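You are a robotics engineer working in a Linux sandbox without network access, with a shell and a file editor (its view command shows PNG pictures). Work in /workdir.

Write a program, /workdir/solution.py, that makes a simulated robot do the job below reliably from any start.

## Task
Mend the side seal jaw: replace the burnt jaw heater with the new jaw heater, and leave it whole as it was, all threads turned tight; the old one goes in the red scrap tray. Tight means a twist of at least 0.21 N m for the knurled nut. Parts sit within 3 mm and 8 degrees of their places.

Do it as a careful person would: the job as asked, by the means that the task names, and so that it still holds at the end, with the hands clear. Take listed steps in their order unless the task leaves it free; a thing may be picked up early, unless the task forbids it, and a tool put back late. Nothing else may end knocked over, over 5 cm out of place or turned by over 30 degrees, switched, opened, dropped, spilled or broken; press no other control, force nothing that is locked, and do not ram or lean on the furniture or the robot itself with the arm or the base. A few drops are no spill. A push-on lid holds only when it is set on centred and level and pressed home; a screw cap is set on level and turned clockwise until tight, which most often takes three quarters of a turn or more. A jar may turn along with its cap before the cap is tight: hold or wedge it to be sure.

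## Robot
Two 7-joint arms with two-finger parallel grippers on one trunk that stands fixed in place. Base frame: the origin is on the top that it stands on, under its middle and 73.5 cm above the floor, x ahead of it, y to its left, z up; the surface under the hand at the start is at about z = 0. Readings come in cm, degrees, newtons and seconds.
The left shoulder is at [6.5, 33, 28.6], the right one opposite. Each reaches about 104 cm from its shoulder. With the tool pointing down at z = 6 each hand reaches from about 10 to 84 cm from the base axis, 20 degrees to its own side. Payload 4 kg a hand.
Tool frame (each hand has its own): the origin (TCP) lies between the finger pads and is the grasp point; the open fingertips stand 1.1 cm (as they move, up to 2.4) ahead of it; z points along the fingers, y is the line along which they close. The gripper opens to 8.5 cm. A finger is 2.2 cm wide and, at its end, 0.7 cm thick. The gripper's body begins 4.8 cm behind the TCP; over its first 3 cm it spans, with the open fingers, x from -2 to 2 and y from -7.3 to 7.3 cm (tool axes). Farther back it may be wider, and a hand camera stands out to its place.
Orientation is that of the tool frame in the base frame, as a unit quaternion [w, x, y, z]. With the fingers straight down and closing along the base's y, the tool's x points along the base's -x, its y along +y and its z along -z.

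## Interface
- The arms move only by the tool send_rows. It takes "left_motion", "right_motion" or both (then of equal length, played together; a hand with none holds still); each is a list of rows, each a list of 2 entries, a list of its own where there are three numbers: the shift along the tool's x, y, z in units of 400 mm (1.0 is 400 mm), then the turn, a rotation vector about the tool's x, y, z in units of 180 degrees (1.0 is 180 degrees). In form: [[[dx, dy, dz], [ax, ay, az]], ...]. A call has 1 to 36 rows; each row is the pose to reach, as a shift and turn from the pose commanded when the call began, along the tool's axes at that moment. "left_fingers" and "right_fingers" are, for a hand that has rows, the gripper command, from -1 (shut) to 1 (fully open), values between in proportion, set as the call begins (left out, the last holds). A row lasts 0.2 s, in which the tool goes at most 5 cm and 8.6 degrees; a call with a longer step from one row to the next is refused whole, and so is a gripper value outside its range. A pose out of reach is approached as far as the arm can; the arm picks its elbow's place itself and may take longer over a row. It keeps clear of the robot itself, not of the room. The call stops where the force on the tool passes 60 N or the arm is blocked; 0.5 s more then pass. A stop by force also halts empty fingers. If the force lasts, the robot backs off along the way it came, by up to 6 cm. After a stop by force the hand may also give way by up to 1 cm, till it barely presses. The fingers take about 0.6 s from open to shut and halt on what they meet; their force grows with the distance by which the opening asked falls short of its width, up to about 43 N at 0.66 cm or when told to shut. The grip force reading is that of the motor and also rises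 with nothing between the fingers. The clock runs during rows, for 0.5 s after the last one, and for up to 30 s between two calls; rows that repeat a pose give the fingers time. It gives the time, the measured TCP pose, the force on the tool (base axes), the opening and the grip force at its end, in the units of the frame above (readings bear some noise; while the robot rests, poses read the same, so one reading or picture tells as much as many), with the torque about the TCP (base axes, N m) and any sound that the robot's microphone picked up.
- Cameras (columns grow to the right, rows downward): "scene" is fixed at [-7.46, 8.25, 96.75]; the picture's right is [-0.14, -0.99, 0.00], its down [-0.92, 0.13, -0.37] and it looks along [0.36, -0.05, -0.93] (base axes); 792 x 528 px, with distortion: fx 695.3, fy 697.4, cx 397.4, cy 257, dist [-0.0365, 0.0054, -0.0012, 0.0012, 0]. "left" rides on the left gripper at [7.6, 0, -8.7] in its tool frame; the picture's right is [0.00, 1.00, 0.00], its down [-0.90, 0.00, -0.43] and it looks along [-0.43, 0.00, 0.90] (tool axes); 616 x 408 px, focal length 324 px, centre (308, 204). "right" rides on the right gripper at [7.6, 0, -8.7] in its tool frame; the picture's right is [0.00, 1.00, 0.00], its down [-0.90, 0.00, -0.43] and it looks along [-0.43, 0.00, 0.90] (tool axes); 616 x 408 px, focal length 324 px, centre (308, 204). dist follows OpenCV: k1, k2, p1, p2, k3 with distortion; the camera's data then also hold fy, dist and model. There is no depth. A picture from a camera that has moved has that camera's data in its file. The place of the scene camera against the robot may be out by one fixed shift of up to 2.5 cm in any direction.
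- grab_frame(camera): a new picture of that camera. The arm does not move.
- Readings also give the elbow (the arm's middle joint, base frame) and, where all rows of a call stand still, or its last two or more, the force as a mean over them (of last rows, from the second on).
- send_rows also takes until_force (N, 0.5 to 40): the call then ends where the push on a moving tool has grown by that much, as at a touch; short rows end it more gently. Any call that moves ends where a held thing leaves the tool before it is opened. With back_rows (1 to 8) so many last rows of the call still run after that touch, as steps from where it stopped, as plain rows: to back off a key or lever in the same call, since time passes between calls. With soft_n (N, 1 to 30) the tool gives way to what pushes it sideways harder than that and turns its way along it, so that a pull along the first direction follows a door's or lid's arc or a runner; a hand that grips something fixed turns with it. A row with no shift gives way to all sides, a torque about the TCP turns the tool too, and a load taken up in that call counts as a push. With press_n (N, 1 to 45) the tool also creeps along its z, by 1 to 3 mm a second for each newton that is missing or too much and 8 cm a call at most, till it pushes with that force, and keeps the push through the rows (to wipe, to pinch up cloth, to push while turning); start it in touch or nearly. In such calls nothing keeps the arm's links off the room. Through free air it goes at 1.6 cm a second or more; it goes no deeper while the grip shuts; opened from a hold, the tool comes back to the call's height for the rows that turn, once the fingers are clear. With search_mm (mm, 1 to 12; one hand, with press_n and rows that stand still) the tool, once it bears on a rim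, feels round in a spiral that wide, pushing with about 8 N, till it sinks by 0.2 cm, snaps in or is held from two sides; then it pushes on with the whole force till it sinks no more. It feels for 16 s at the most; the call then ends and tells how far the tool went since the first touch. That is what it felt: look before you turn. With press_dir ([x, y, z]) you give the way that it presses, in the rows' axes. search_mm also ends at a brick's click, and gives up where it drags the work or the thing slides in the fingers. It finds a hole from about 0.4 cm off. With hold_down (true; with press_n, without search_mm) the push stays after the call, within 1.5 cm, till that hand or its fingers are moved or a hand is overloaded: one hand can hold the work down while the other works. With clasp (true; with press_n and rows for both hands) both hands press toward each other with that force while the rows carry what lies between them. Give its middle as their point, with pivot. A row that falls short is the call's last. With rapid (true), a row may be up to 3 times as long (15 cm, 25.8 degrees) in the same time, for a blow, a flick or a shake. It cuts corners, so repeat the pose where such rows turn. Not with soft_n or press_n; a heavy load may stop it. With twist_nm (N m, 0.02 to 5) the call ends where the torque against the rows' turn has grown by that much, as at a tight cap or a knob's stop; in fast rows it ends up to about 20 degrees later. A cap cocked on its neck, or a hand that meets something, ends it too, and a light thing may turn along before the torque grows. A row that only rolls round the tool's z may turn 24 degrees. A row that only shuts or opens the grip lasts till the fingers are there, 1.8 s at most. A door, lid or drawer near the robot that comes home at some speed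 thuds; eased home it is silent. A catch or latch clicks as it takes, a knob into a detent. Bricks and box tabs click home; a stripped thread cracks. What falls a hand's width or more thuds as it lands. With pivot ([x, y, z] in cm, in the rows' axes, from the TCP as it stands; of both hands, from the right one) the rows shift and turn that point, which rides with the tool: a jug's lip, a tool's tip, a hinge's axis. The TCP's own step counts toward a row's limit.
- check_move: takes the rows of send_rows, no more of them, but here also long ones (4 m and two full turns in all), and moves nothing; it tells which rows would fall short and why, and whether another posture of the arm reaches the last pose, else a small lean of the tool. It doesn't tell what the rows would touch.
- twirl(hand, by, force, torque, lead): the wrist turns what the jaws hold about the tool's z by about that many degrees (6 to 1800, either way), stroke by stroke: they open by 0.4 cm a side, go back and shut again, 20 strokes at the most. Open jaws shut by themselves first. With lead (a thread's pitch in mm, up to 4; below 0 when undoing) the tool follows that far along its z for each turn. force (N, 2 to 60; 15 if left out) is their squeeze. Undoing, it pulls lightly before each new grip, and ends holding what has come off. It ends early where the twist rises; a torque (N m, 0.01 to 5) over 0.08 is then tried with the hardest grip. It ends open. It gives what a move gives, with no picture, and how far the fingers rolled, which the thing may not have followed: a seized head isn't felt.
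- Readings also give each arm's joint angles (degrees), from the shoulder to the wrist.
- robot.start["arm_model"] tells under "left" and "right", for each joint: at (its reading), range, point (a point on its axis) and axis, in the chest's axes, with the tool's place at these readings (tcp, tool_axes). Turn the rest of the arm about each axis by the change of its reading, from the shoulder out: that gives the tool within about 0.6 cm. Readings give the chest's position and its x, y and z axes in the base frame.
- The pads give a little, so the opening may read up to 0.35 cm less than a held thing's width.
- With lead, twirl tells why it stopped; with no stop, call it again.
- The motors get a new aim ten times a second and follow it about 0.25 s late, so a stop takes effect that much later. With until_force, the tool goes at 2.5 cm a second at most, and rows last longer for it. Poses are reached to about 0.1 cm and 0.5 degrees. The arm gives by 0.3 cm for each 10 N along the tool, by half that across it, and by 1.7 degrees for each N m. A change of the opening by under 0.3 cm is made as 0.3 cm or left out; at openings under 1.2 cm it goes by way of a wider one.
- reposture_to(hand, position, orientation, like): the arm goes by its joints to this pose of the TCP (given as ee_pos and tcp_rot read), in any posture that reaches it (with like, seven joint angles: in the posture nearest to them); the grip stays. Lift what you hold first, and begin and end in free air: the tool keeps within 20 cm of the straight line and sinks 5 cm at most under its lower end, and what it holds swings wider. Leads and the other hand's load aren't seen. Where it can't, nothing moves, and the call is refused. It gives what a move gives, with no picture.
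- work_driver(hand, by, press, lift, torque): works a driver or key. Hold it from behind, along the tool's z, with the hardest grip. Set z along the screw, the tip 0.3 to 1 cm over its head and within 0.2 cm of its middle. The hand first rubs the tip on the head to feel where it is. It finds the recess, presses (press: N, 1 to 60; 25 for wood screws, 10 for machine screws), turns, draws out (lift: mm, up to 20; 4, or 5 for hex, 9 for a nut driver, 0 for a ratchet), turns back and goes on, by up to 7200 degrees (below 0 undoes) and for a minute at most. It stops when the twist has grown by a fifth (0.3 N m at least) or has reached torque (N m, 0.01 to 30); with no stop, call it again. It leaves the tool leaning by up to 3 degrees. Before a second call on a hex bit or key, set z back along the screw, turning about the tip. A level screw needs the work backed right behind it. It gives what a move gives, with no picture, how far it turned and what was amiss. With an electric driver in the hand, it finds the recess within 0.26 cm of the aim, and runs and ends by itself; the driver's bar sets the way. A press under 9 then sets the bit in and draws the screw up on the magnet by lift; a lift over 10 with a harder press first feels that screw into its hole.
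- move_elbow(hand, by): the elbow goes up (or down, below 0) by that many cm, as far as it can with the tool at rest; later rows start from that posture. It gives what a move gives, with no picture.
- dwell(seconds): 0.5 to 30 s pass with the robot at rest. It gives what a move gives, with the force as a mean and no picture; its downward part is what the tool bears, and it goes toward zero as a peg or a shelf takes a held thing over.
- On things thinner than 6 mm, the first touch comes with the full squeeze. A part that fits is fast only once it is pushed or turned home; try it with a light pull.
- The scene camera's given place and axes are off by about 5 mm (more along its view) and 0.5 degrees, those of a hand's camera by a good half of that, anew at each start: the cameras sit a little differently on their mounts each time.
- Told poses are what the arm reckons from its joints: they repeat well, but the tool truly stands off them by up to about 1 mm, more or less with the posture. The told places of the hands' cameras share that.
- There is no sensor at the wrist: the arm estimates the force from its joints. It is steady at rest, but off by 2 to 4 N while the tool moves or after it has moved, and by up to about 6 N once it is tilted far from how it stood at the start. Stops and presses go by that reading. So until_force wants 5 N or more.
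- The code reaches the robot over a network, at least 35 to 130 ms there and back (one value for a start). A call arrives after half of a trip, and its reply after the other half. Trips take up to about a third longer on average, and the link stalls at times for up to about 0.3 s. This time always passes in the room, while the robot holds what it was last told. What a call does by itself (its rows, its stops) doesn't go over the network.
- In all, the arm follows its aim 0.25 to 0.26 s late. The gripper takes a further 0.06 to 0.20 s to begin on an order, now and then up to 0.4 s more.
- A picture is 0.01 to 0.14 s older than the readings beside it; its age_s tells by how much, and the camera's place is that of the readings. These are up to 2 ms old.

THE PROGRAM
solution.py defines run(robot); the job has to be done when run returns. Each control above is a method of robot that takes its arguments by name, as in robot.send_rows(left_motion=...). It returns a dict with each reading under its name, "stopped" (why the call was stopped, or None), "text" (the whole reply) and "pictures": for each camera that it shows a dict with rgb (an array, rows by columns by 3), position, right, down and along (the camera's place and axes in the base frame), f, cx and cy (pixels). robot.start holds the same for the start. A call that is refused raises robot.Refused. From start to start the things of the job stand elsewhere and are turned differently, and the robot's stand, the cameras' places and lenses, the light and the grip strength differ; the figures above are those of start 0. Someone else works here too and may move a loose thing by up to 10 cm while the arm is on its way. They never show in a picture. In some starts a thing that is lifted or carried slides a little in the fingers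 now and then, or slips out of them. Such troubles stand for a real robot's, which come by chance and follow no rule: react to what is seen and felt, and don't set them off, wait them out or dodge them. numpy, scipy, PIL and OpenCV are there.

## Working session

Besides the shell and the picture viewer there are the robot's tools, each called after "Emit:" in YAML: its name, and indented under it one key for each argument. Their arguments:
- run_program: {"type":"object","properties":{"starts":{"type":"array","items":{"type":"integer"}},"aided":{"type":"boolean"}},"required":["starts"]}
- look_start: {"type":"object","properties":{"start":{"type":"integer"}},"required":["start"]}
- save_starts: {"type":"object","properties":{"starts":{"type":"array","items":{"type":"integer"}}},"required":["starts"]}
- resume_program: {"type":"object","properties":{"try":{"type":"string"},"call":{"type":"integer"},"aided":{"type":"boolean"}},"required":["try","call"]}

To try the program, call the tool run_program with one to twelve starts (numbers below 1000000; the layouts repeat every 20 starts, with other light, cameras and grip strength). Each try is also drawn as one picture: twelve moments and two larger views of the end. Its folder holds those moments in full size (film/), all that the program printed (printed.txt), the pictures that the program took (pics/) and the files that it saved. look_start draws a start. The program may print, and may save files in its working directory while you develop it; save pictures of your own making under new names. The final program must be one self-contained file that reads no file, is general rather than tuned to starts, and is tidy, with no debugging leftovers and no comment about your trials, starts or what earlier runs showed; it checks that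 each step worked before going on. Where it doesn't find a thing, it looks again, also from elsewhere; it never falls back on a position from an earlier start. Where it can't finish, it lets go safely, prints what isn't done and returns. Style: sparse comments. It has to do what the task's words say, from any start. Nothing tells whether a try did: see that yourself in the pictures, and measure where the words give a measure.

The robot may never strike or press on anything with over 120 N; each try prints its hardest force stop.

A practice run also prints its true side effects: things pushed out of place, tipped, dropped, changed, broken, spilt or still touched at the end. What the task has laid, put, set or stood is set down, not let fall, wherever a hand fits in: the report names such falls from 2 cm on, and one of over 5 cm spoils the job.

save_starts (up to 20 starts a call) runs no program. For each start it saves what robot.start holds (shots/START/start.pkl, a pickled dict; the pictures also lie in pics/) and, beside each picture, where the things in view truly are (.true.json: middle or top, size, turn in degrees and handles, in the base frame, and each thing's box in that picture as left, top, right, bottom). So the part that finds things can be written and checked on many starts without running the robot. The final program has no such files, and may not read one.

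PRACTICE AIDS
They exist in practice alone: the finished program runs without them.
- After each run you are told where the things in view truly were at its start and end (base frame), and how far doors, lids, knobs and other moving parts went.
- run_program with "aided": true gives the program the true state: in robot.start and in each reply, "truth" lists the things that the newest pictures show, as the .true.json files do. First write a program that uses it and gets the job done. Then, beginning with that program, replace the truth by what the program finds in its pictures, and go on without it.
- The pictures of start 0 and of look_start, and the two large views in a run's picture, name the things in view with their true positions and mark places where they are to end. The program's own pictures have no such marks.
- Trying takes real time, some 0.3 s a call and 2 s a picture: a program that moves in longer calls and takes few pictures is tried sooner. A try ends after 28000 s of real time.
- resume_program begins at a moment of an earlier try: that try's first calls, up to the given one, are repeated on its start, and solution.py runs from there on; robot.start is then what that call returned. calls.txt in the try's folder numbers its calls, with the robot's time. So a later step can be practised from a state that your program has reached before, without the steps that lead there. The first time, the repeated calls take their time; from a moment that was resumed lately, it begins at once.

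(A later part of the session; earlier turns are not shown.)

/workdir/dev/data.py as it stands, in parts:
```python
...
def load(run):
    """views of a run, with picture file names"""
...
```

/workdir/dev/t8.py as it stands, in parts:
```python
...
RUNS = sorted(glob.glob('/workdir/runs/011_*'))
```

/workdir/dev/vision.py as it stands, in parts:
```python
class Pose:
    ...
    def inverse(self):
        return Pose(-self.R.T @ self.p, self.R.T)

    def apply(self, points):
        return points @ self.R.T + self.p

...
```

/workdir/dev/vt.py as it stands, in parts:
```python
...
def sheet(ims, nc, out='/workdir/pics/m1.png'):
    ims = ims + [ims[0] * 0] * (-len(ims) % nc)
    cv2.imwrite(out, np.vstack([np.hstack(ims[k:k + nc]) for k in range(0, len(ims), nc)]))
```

View /workdir/pics/m1.png

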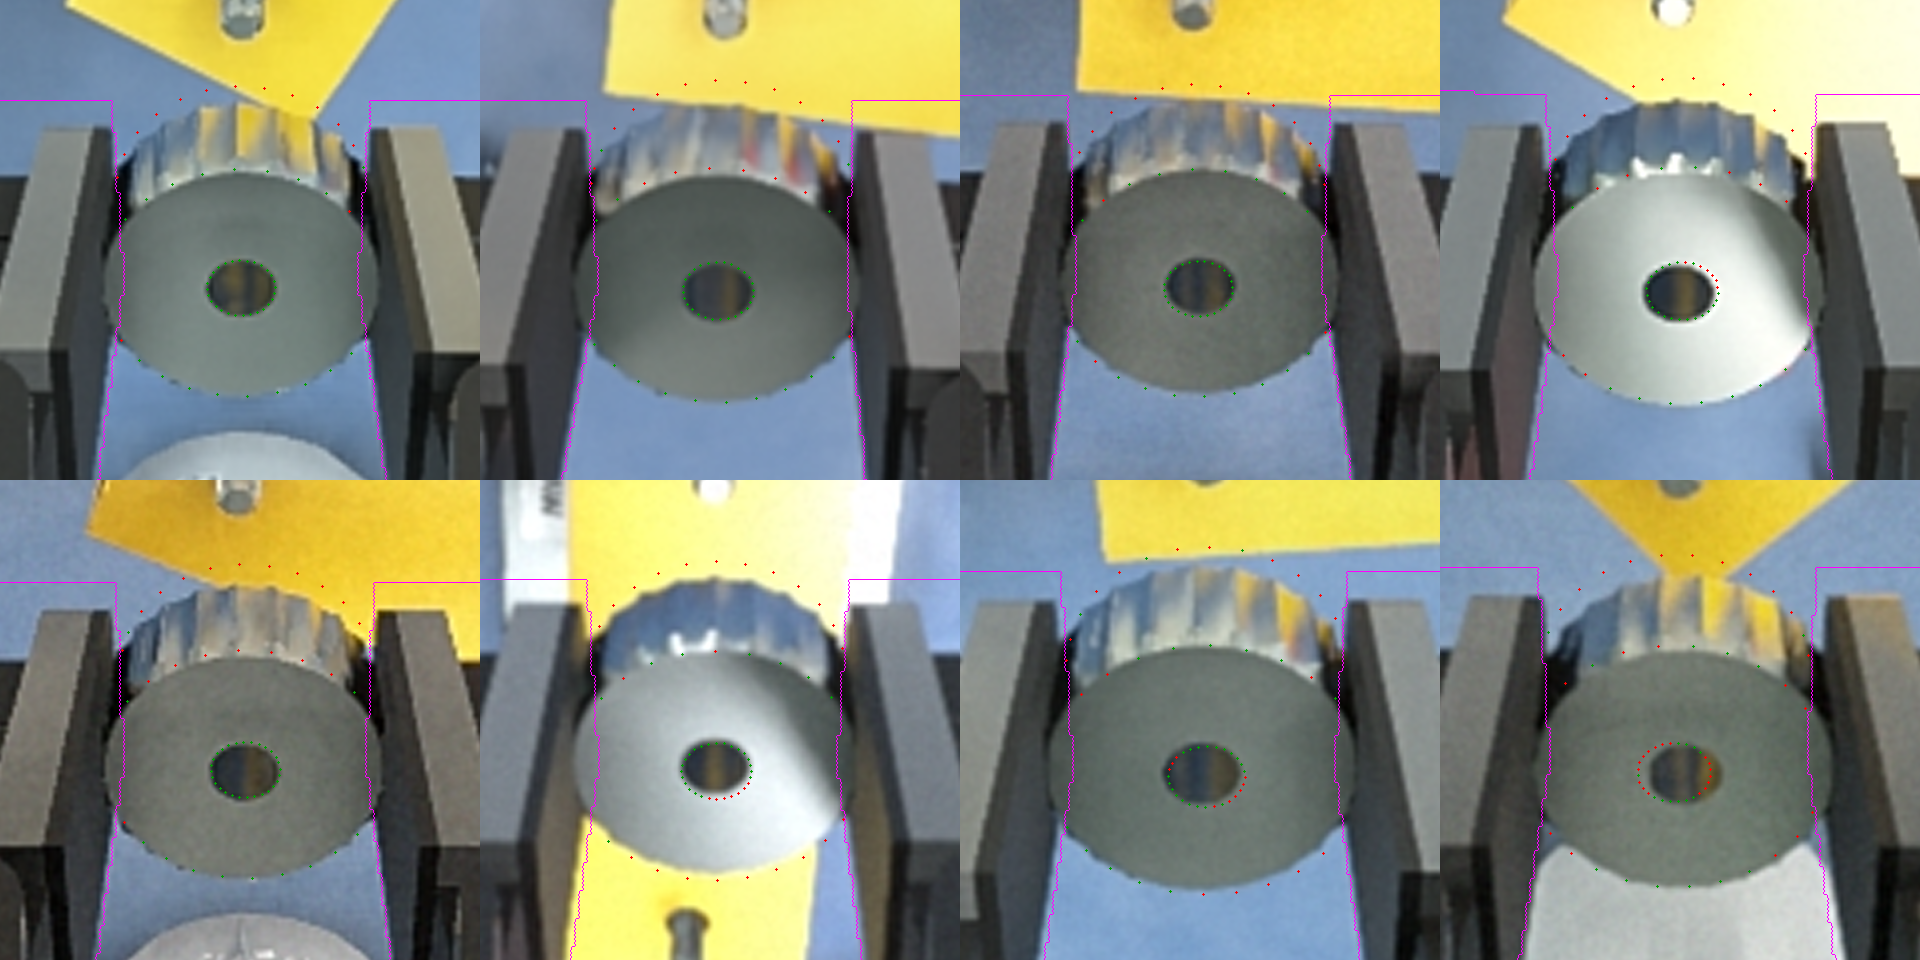

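View /workdir/pics/m2.png

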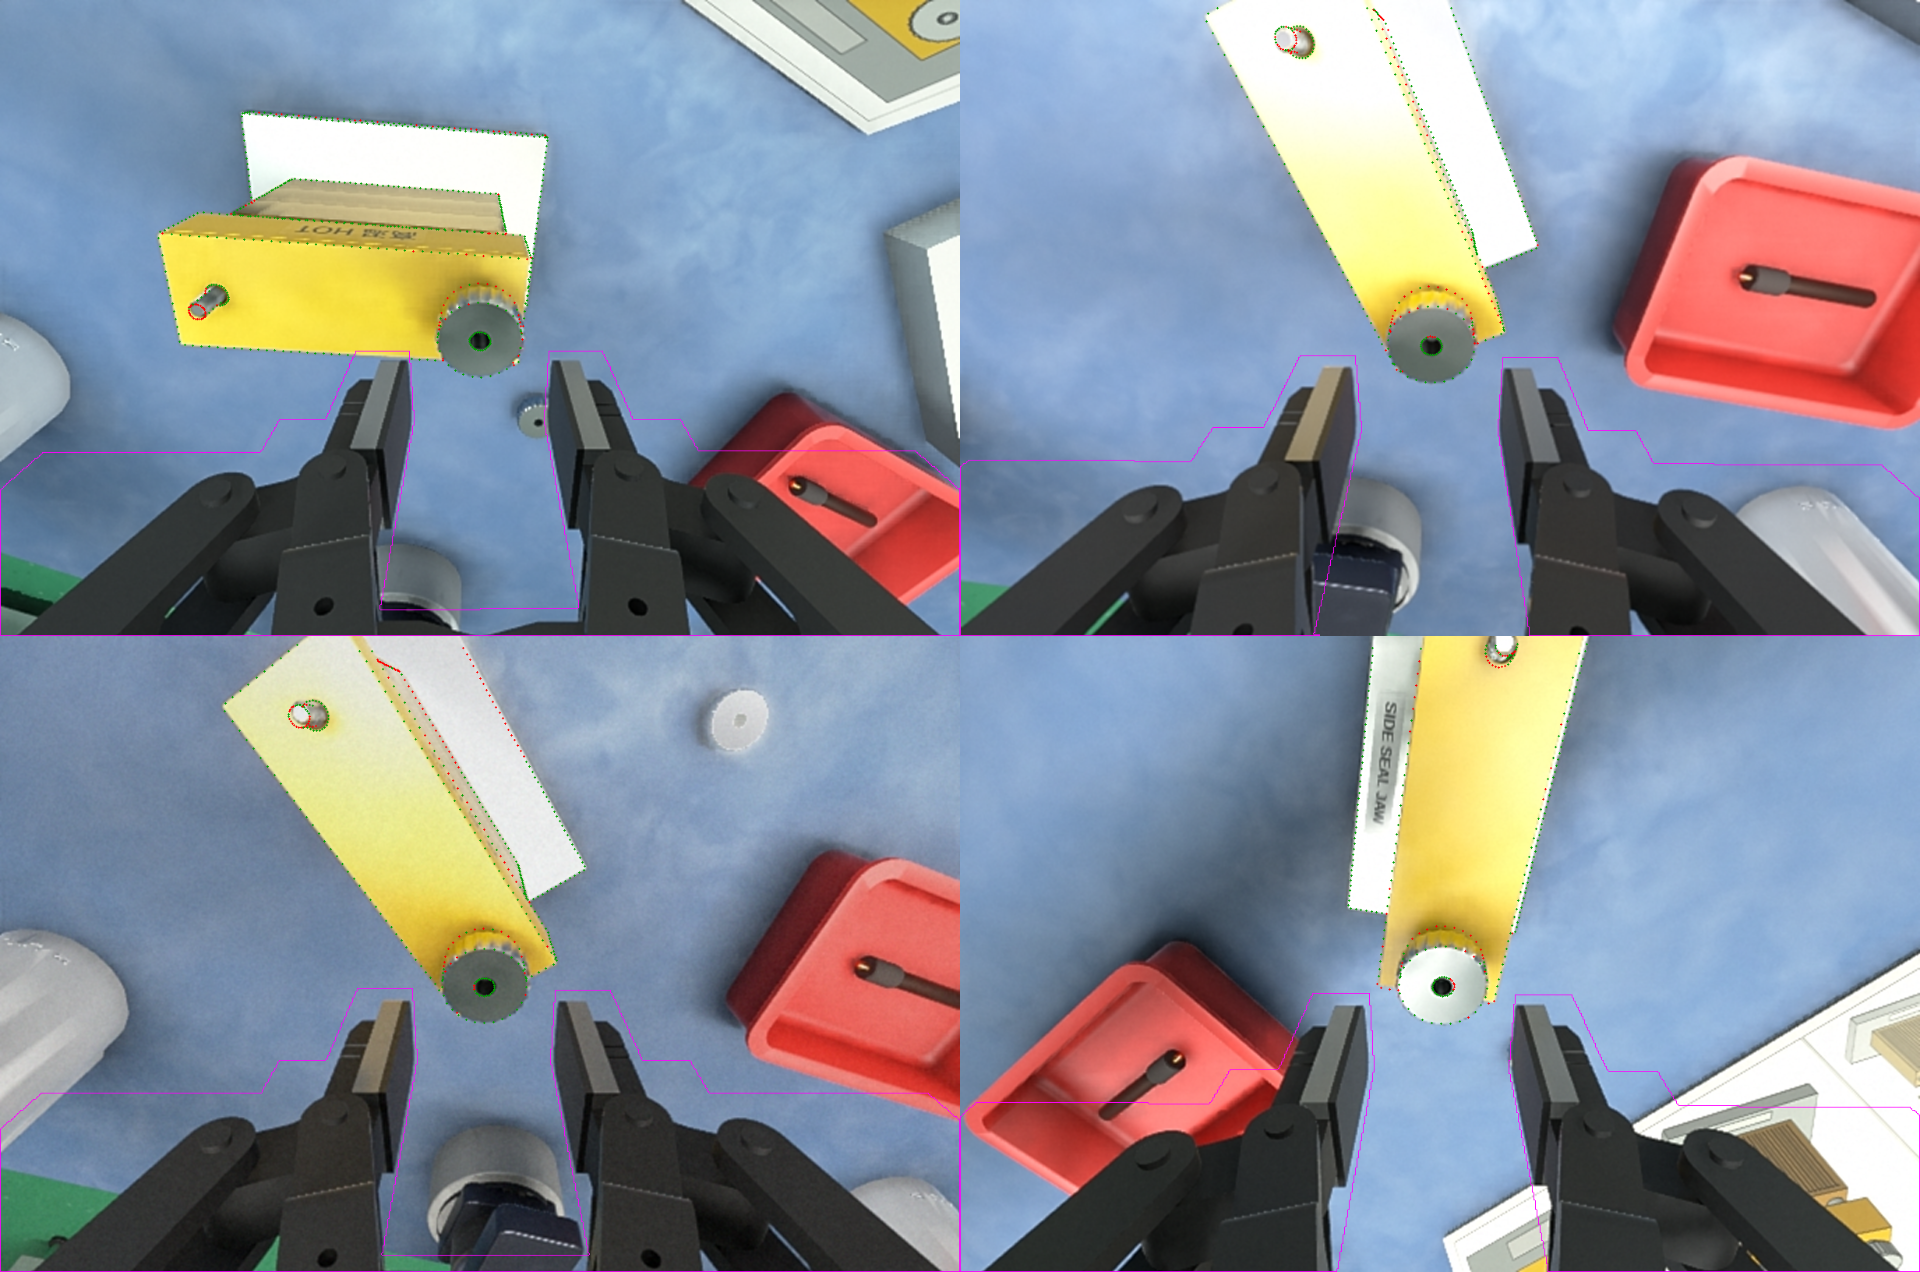

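```bash
cd /workdir; cat > dev/t12.py <<'EOF'
exec(open('/workdir/dev/t8.py').read())
c = []
for r in RUNS:
    V = data.load(r)
    for w in V:
        cam = Pose(w['position'], np.array([w[k] for k in ('right', 'down', 'along')]).T)
        for t in w['truth']:
            if t['name'] == 'knurled nut':
                d = np.array(t['centre']) - cam.p; q = cam.inverse().apply(np.array(t['centre'])); uv = q[:2] / q[2] * 324.5 + [308, 204]
                if 25 < uv[0] < 590 and 25 < uv[1] < 250 and q[2] > 0: c.append((np.hypot(*d[:2]) / abs(d[2]) / q[2], w['file'], uv, q[2], t['centre'][2]))
c.sort(key=lambda x: -x[0]); ims = []
for s, f, uv, z, h in [x for x in c if x[4] < 2][:16] + [x for x in c if x[4] > 12][:16]:
    n = int(4.6 * 324 / z); im = cv2.getRectSubPix(cv2.imread(f), (n, n), tuple(map(float, uv))); ims.append(cv2.resize(im, (240, 240), interpolation=cv2.INTER_CUBIC))
sheet(ims, 8)
EOF
python3 dev/t12.py; ls runs/011_start7/film runs/011_start8/film; ls pics
```

```text
runs/011_start7/film:
00_0s.png
01_32s.png
02_69s.png
03_95s.png
04_121s.png
05_156s.png
06_228s.png
07_286s.png
08_352s.png
09_435s.png
10_601s.png
11_674s.png

runs/011_start8/film:
00_0s.png
01_35s.png
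02_57s.png
03_75s.png
04_99s.png
05_126s.png
06_163s.png
07_205s.png
08_259s.png
09_304s.png
10_376s.png
11_448s.png
a.png
b.png
c.png
m0.png
m1.png
m12.png
m16.png
m2.png
m4.png
m8.png
```

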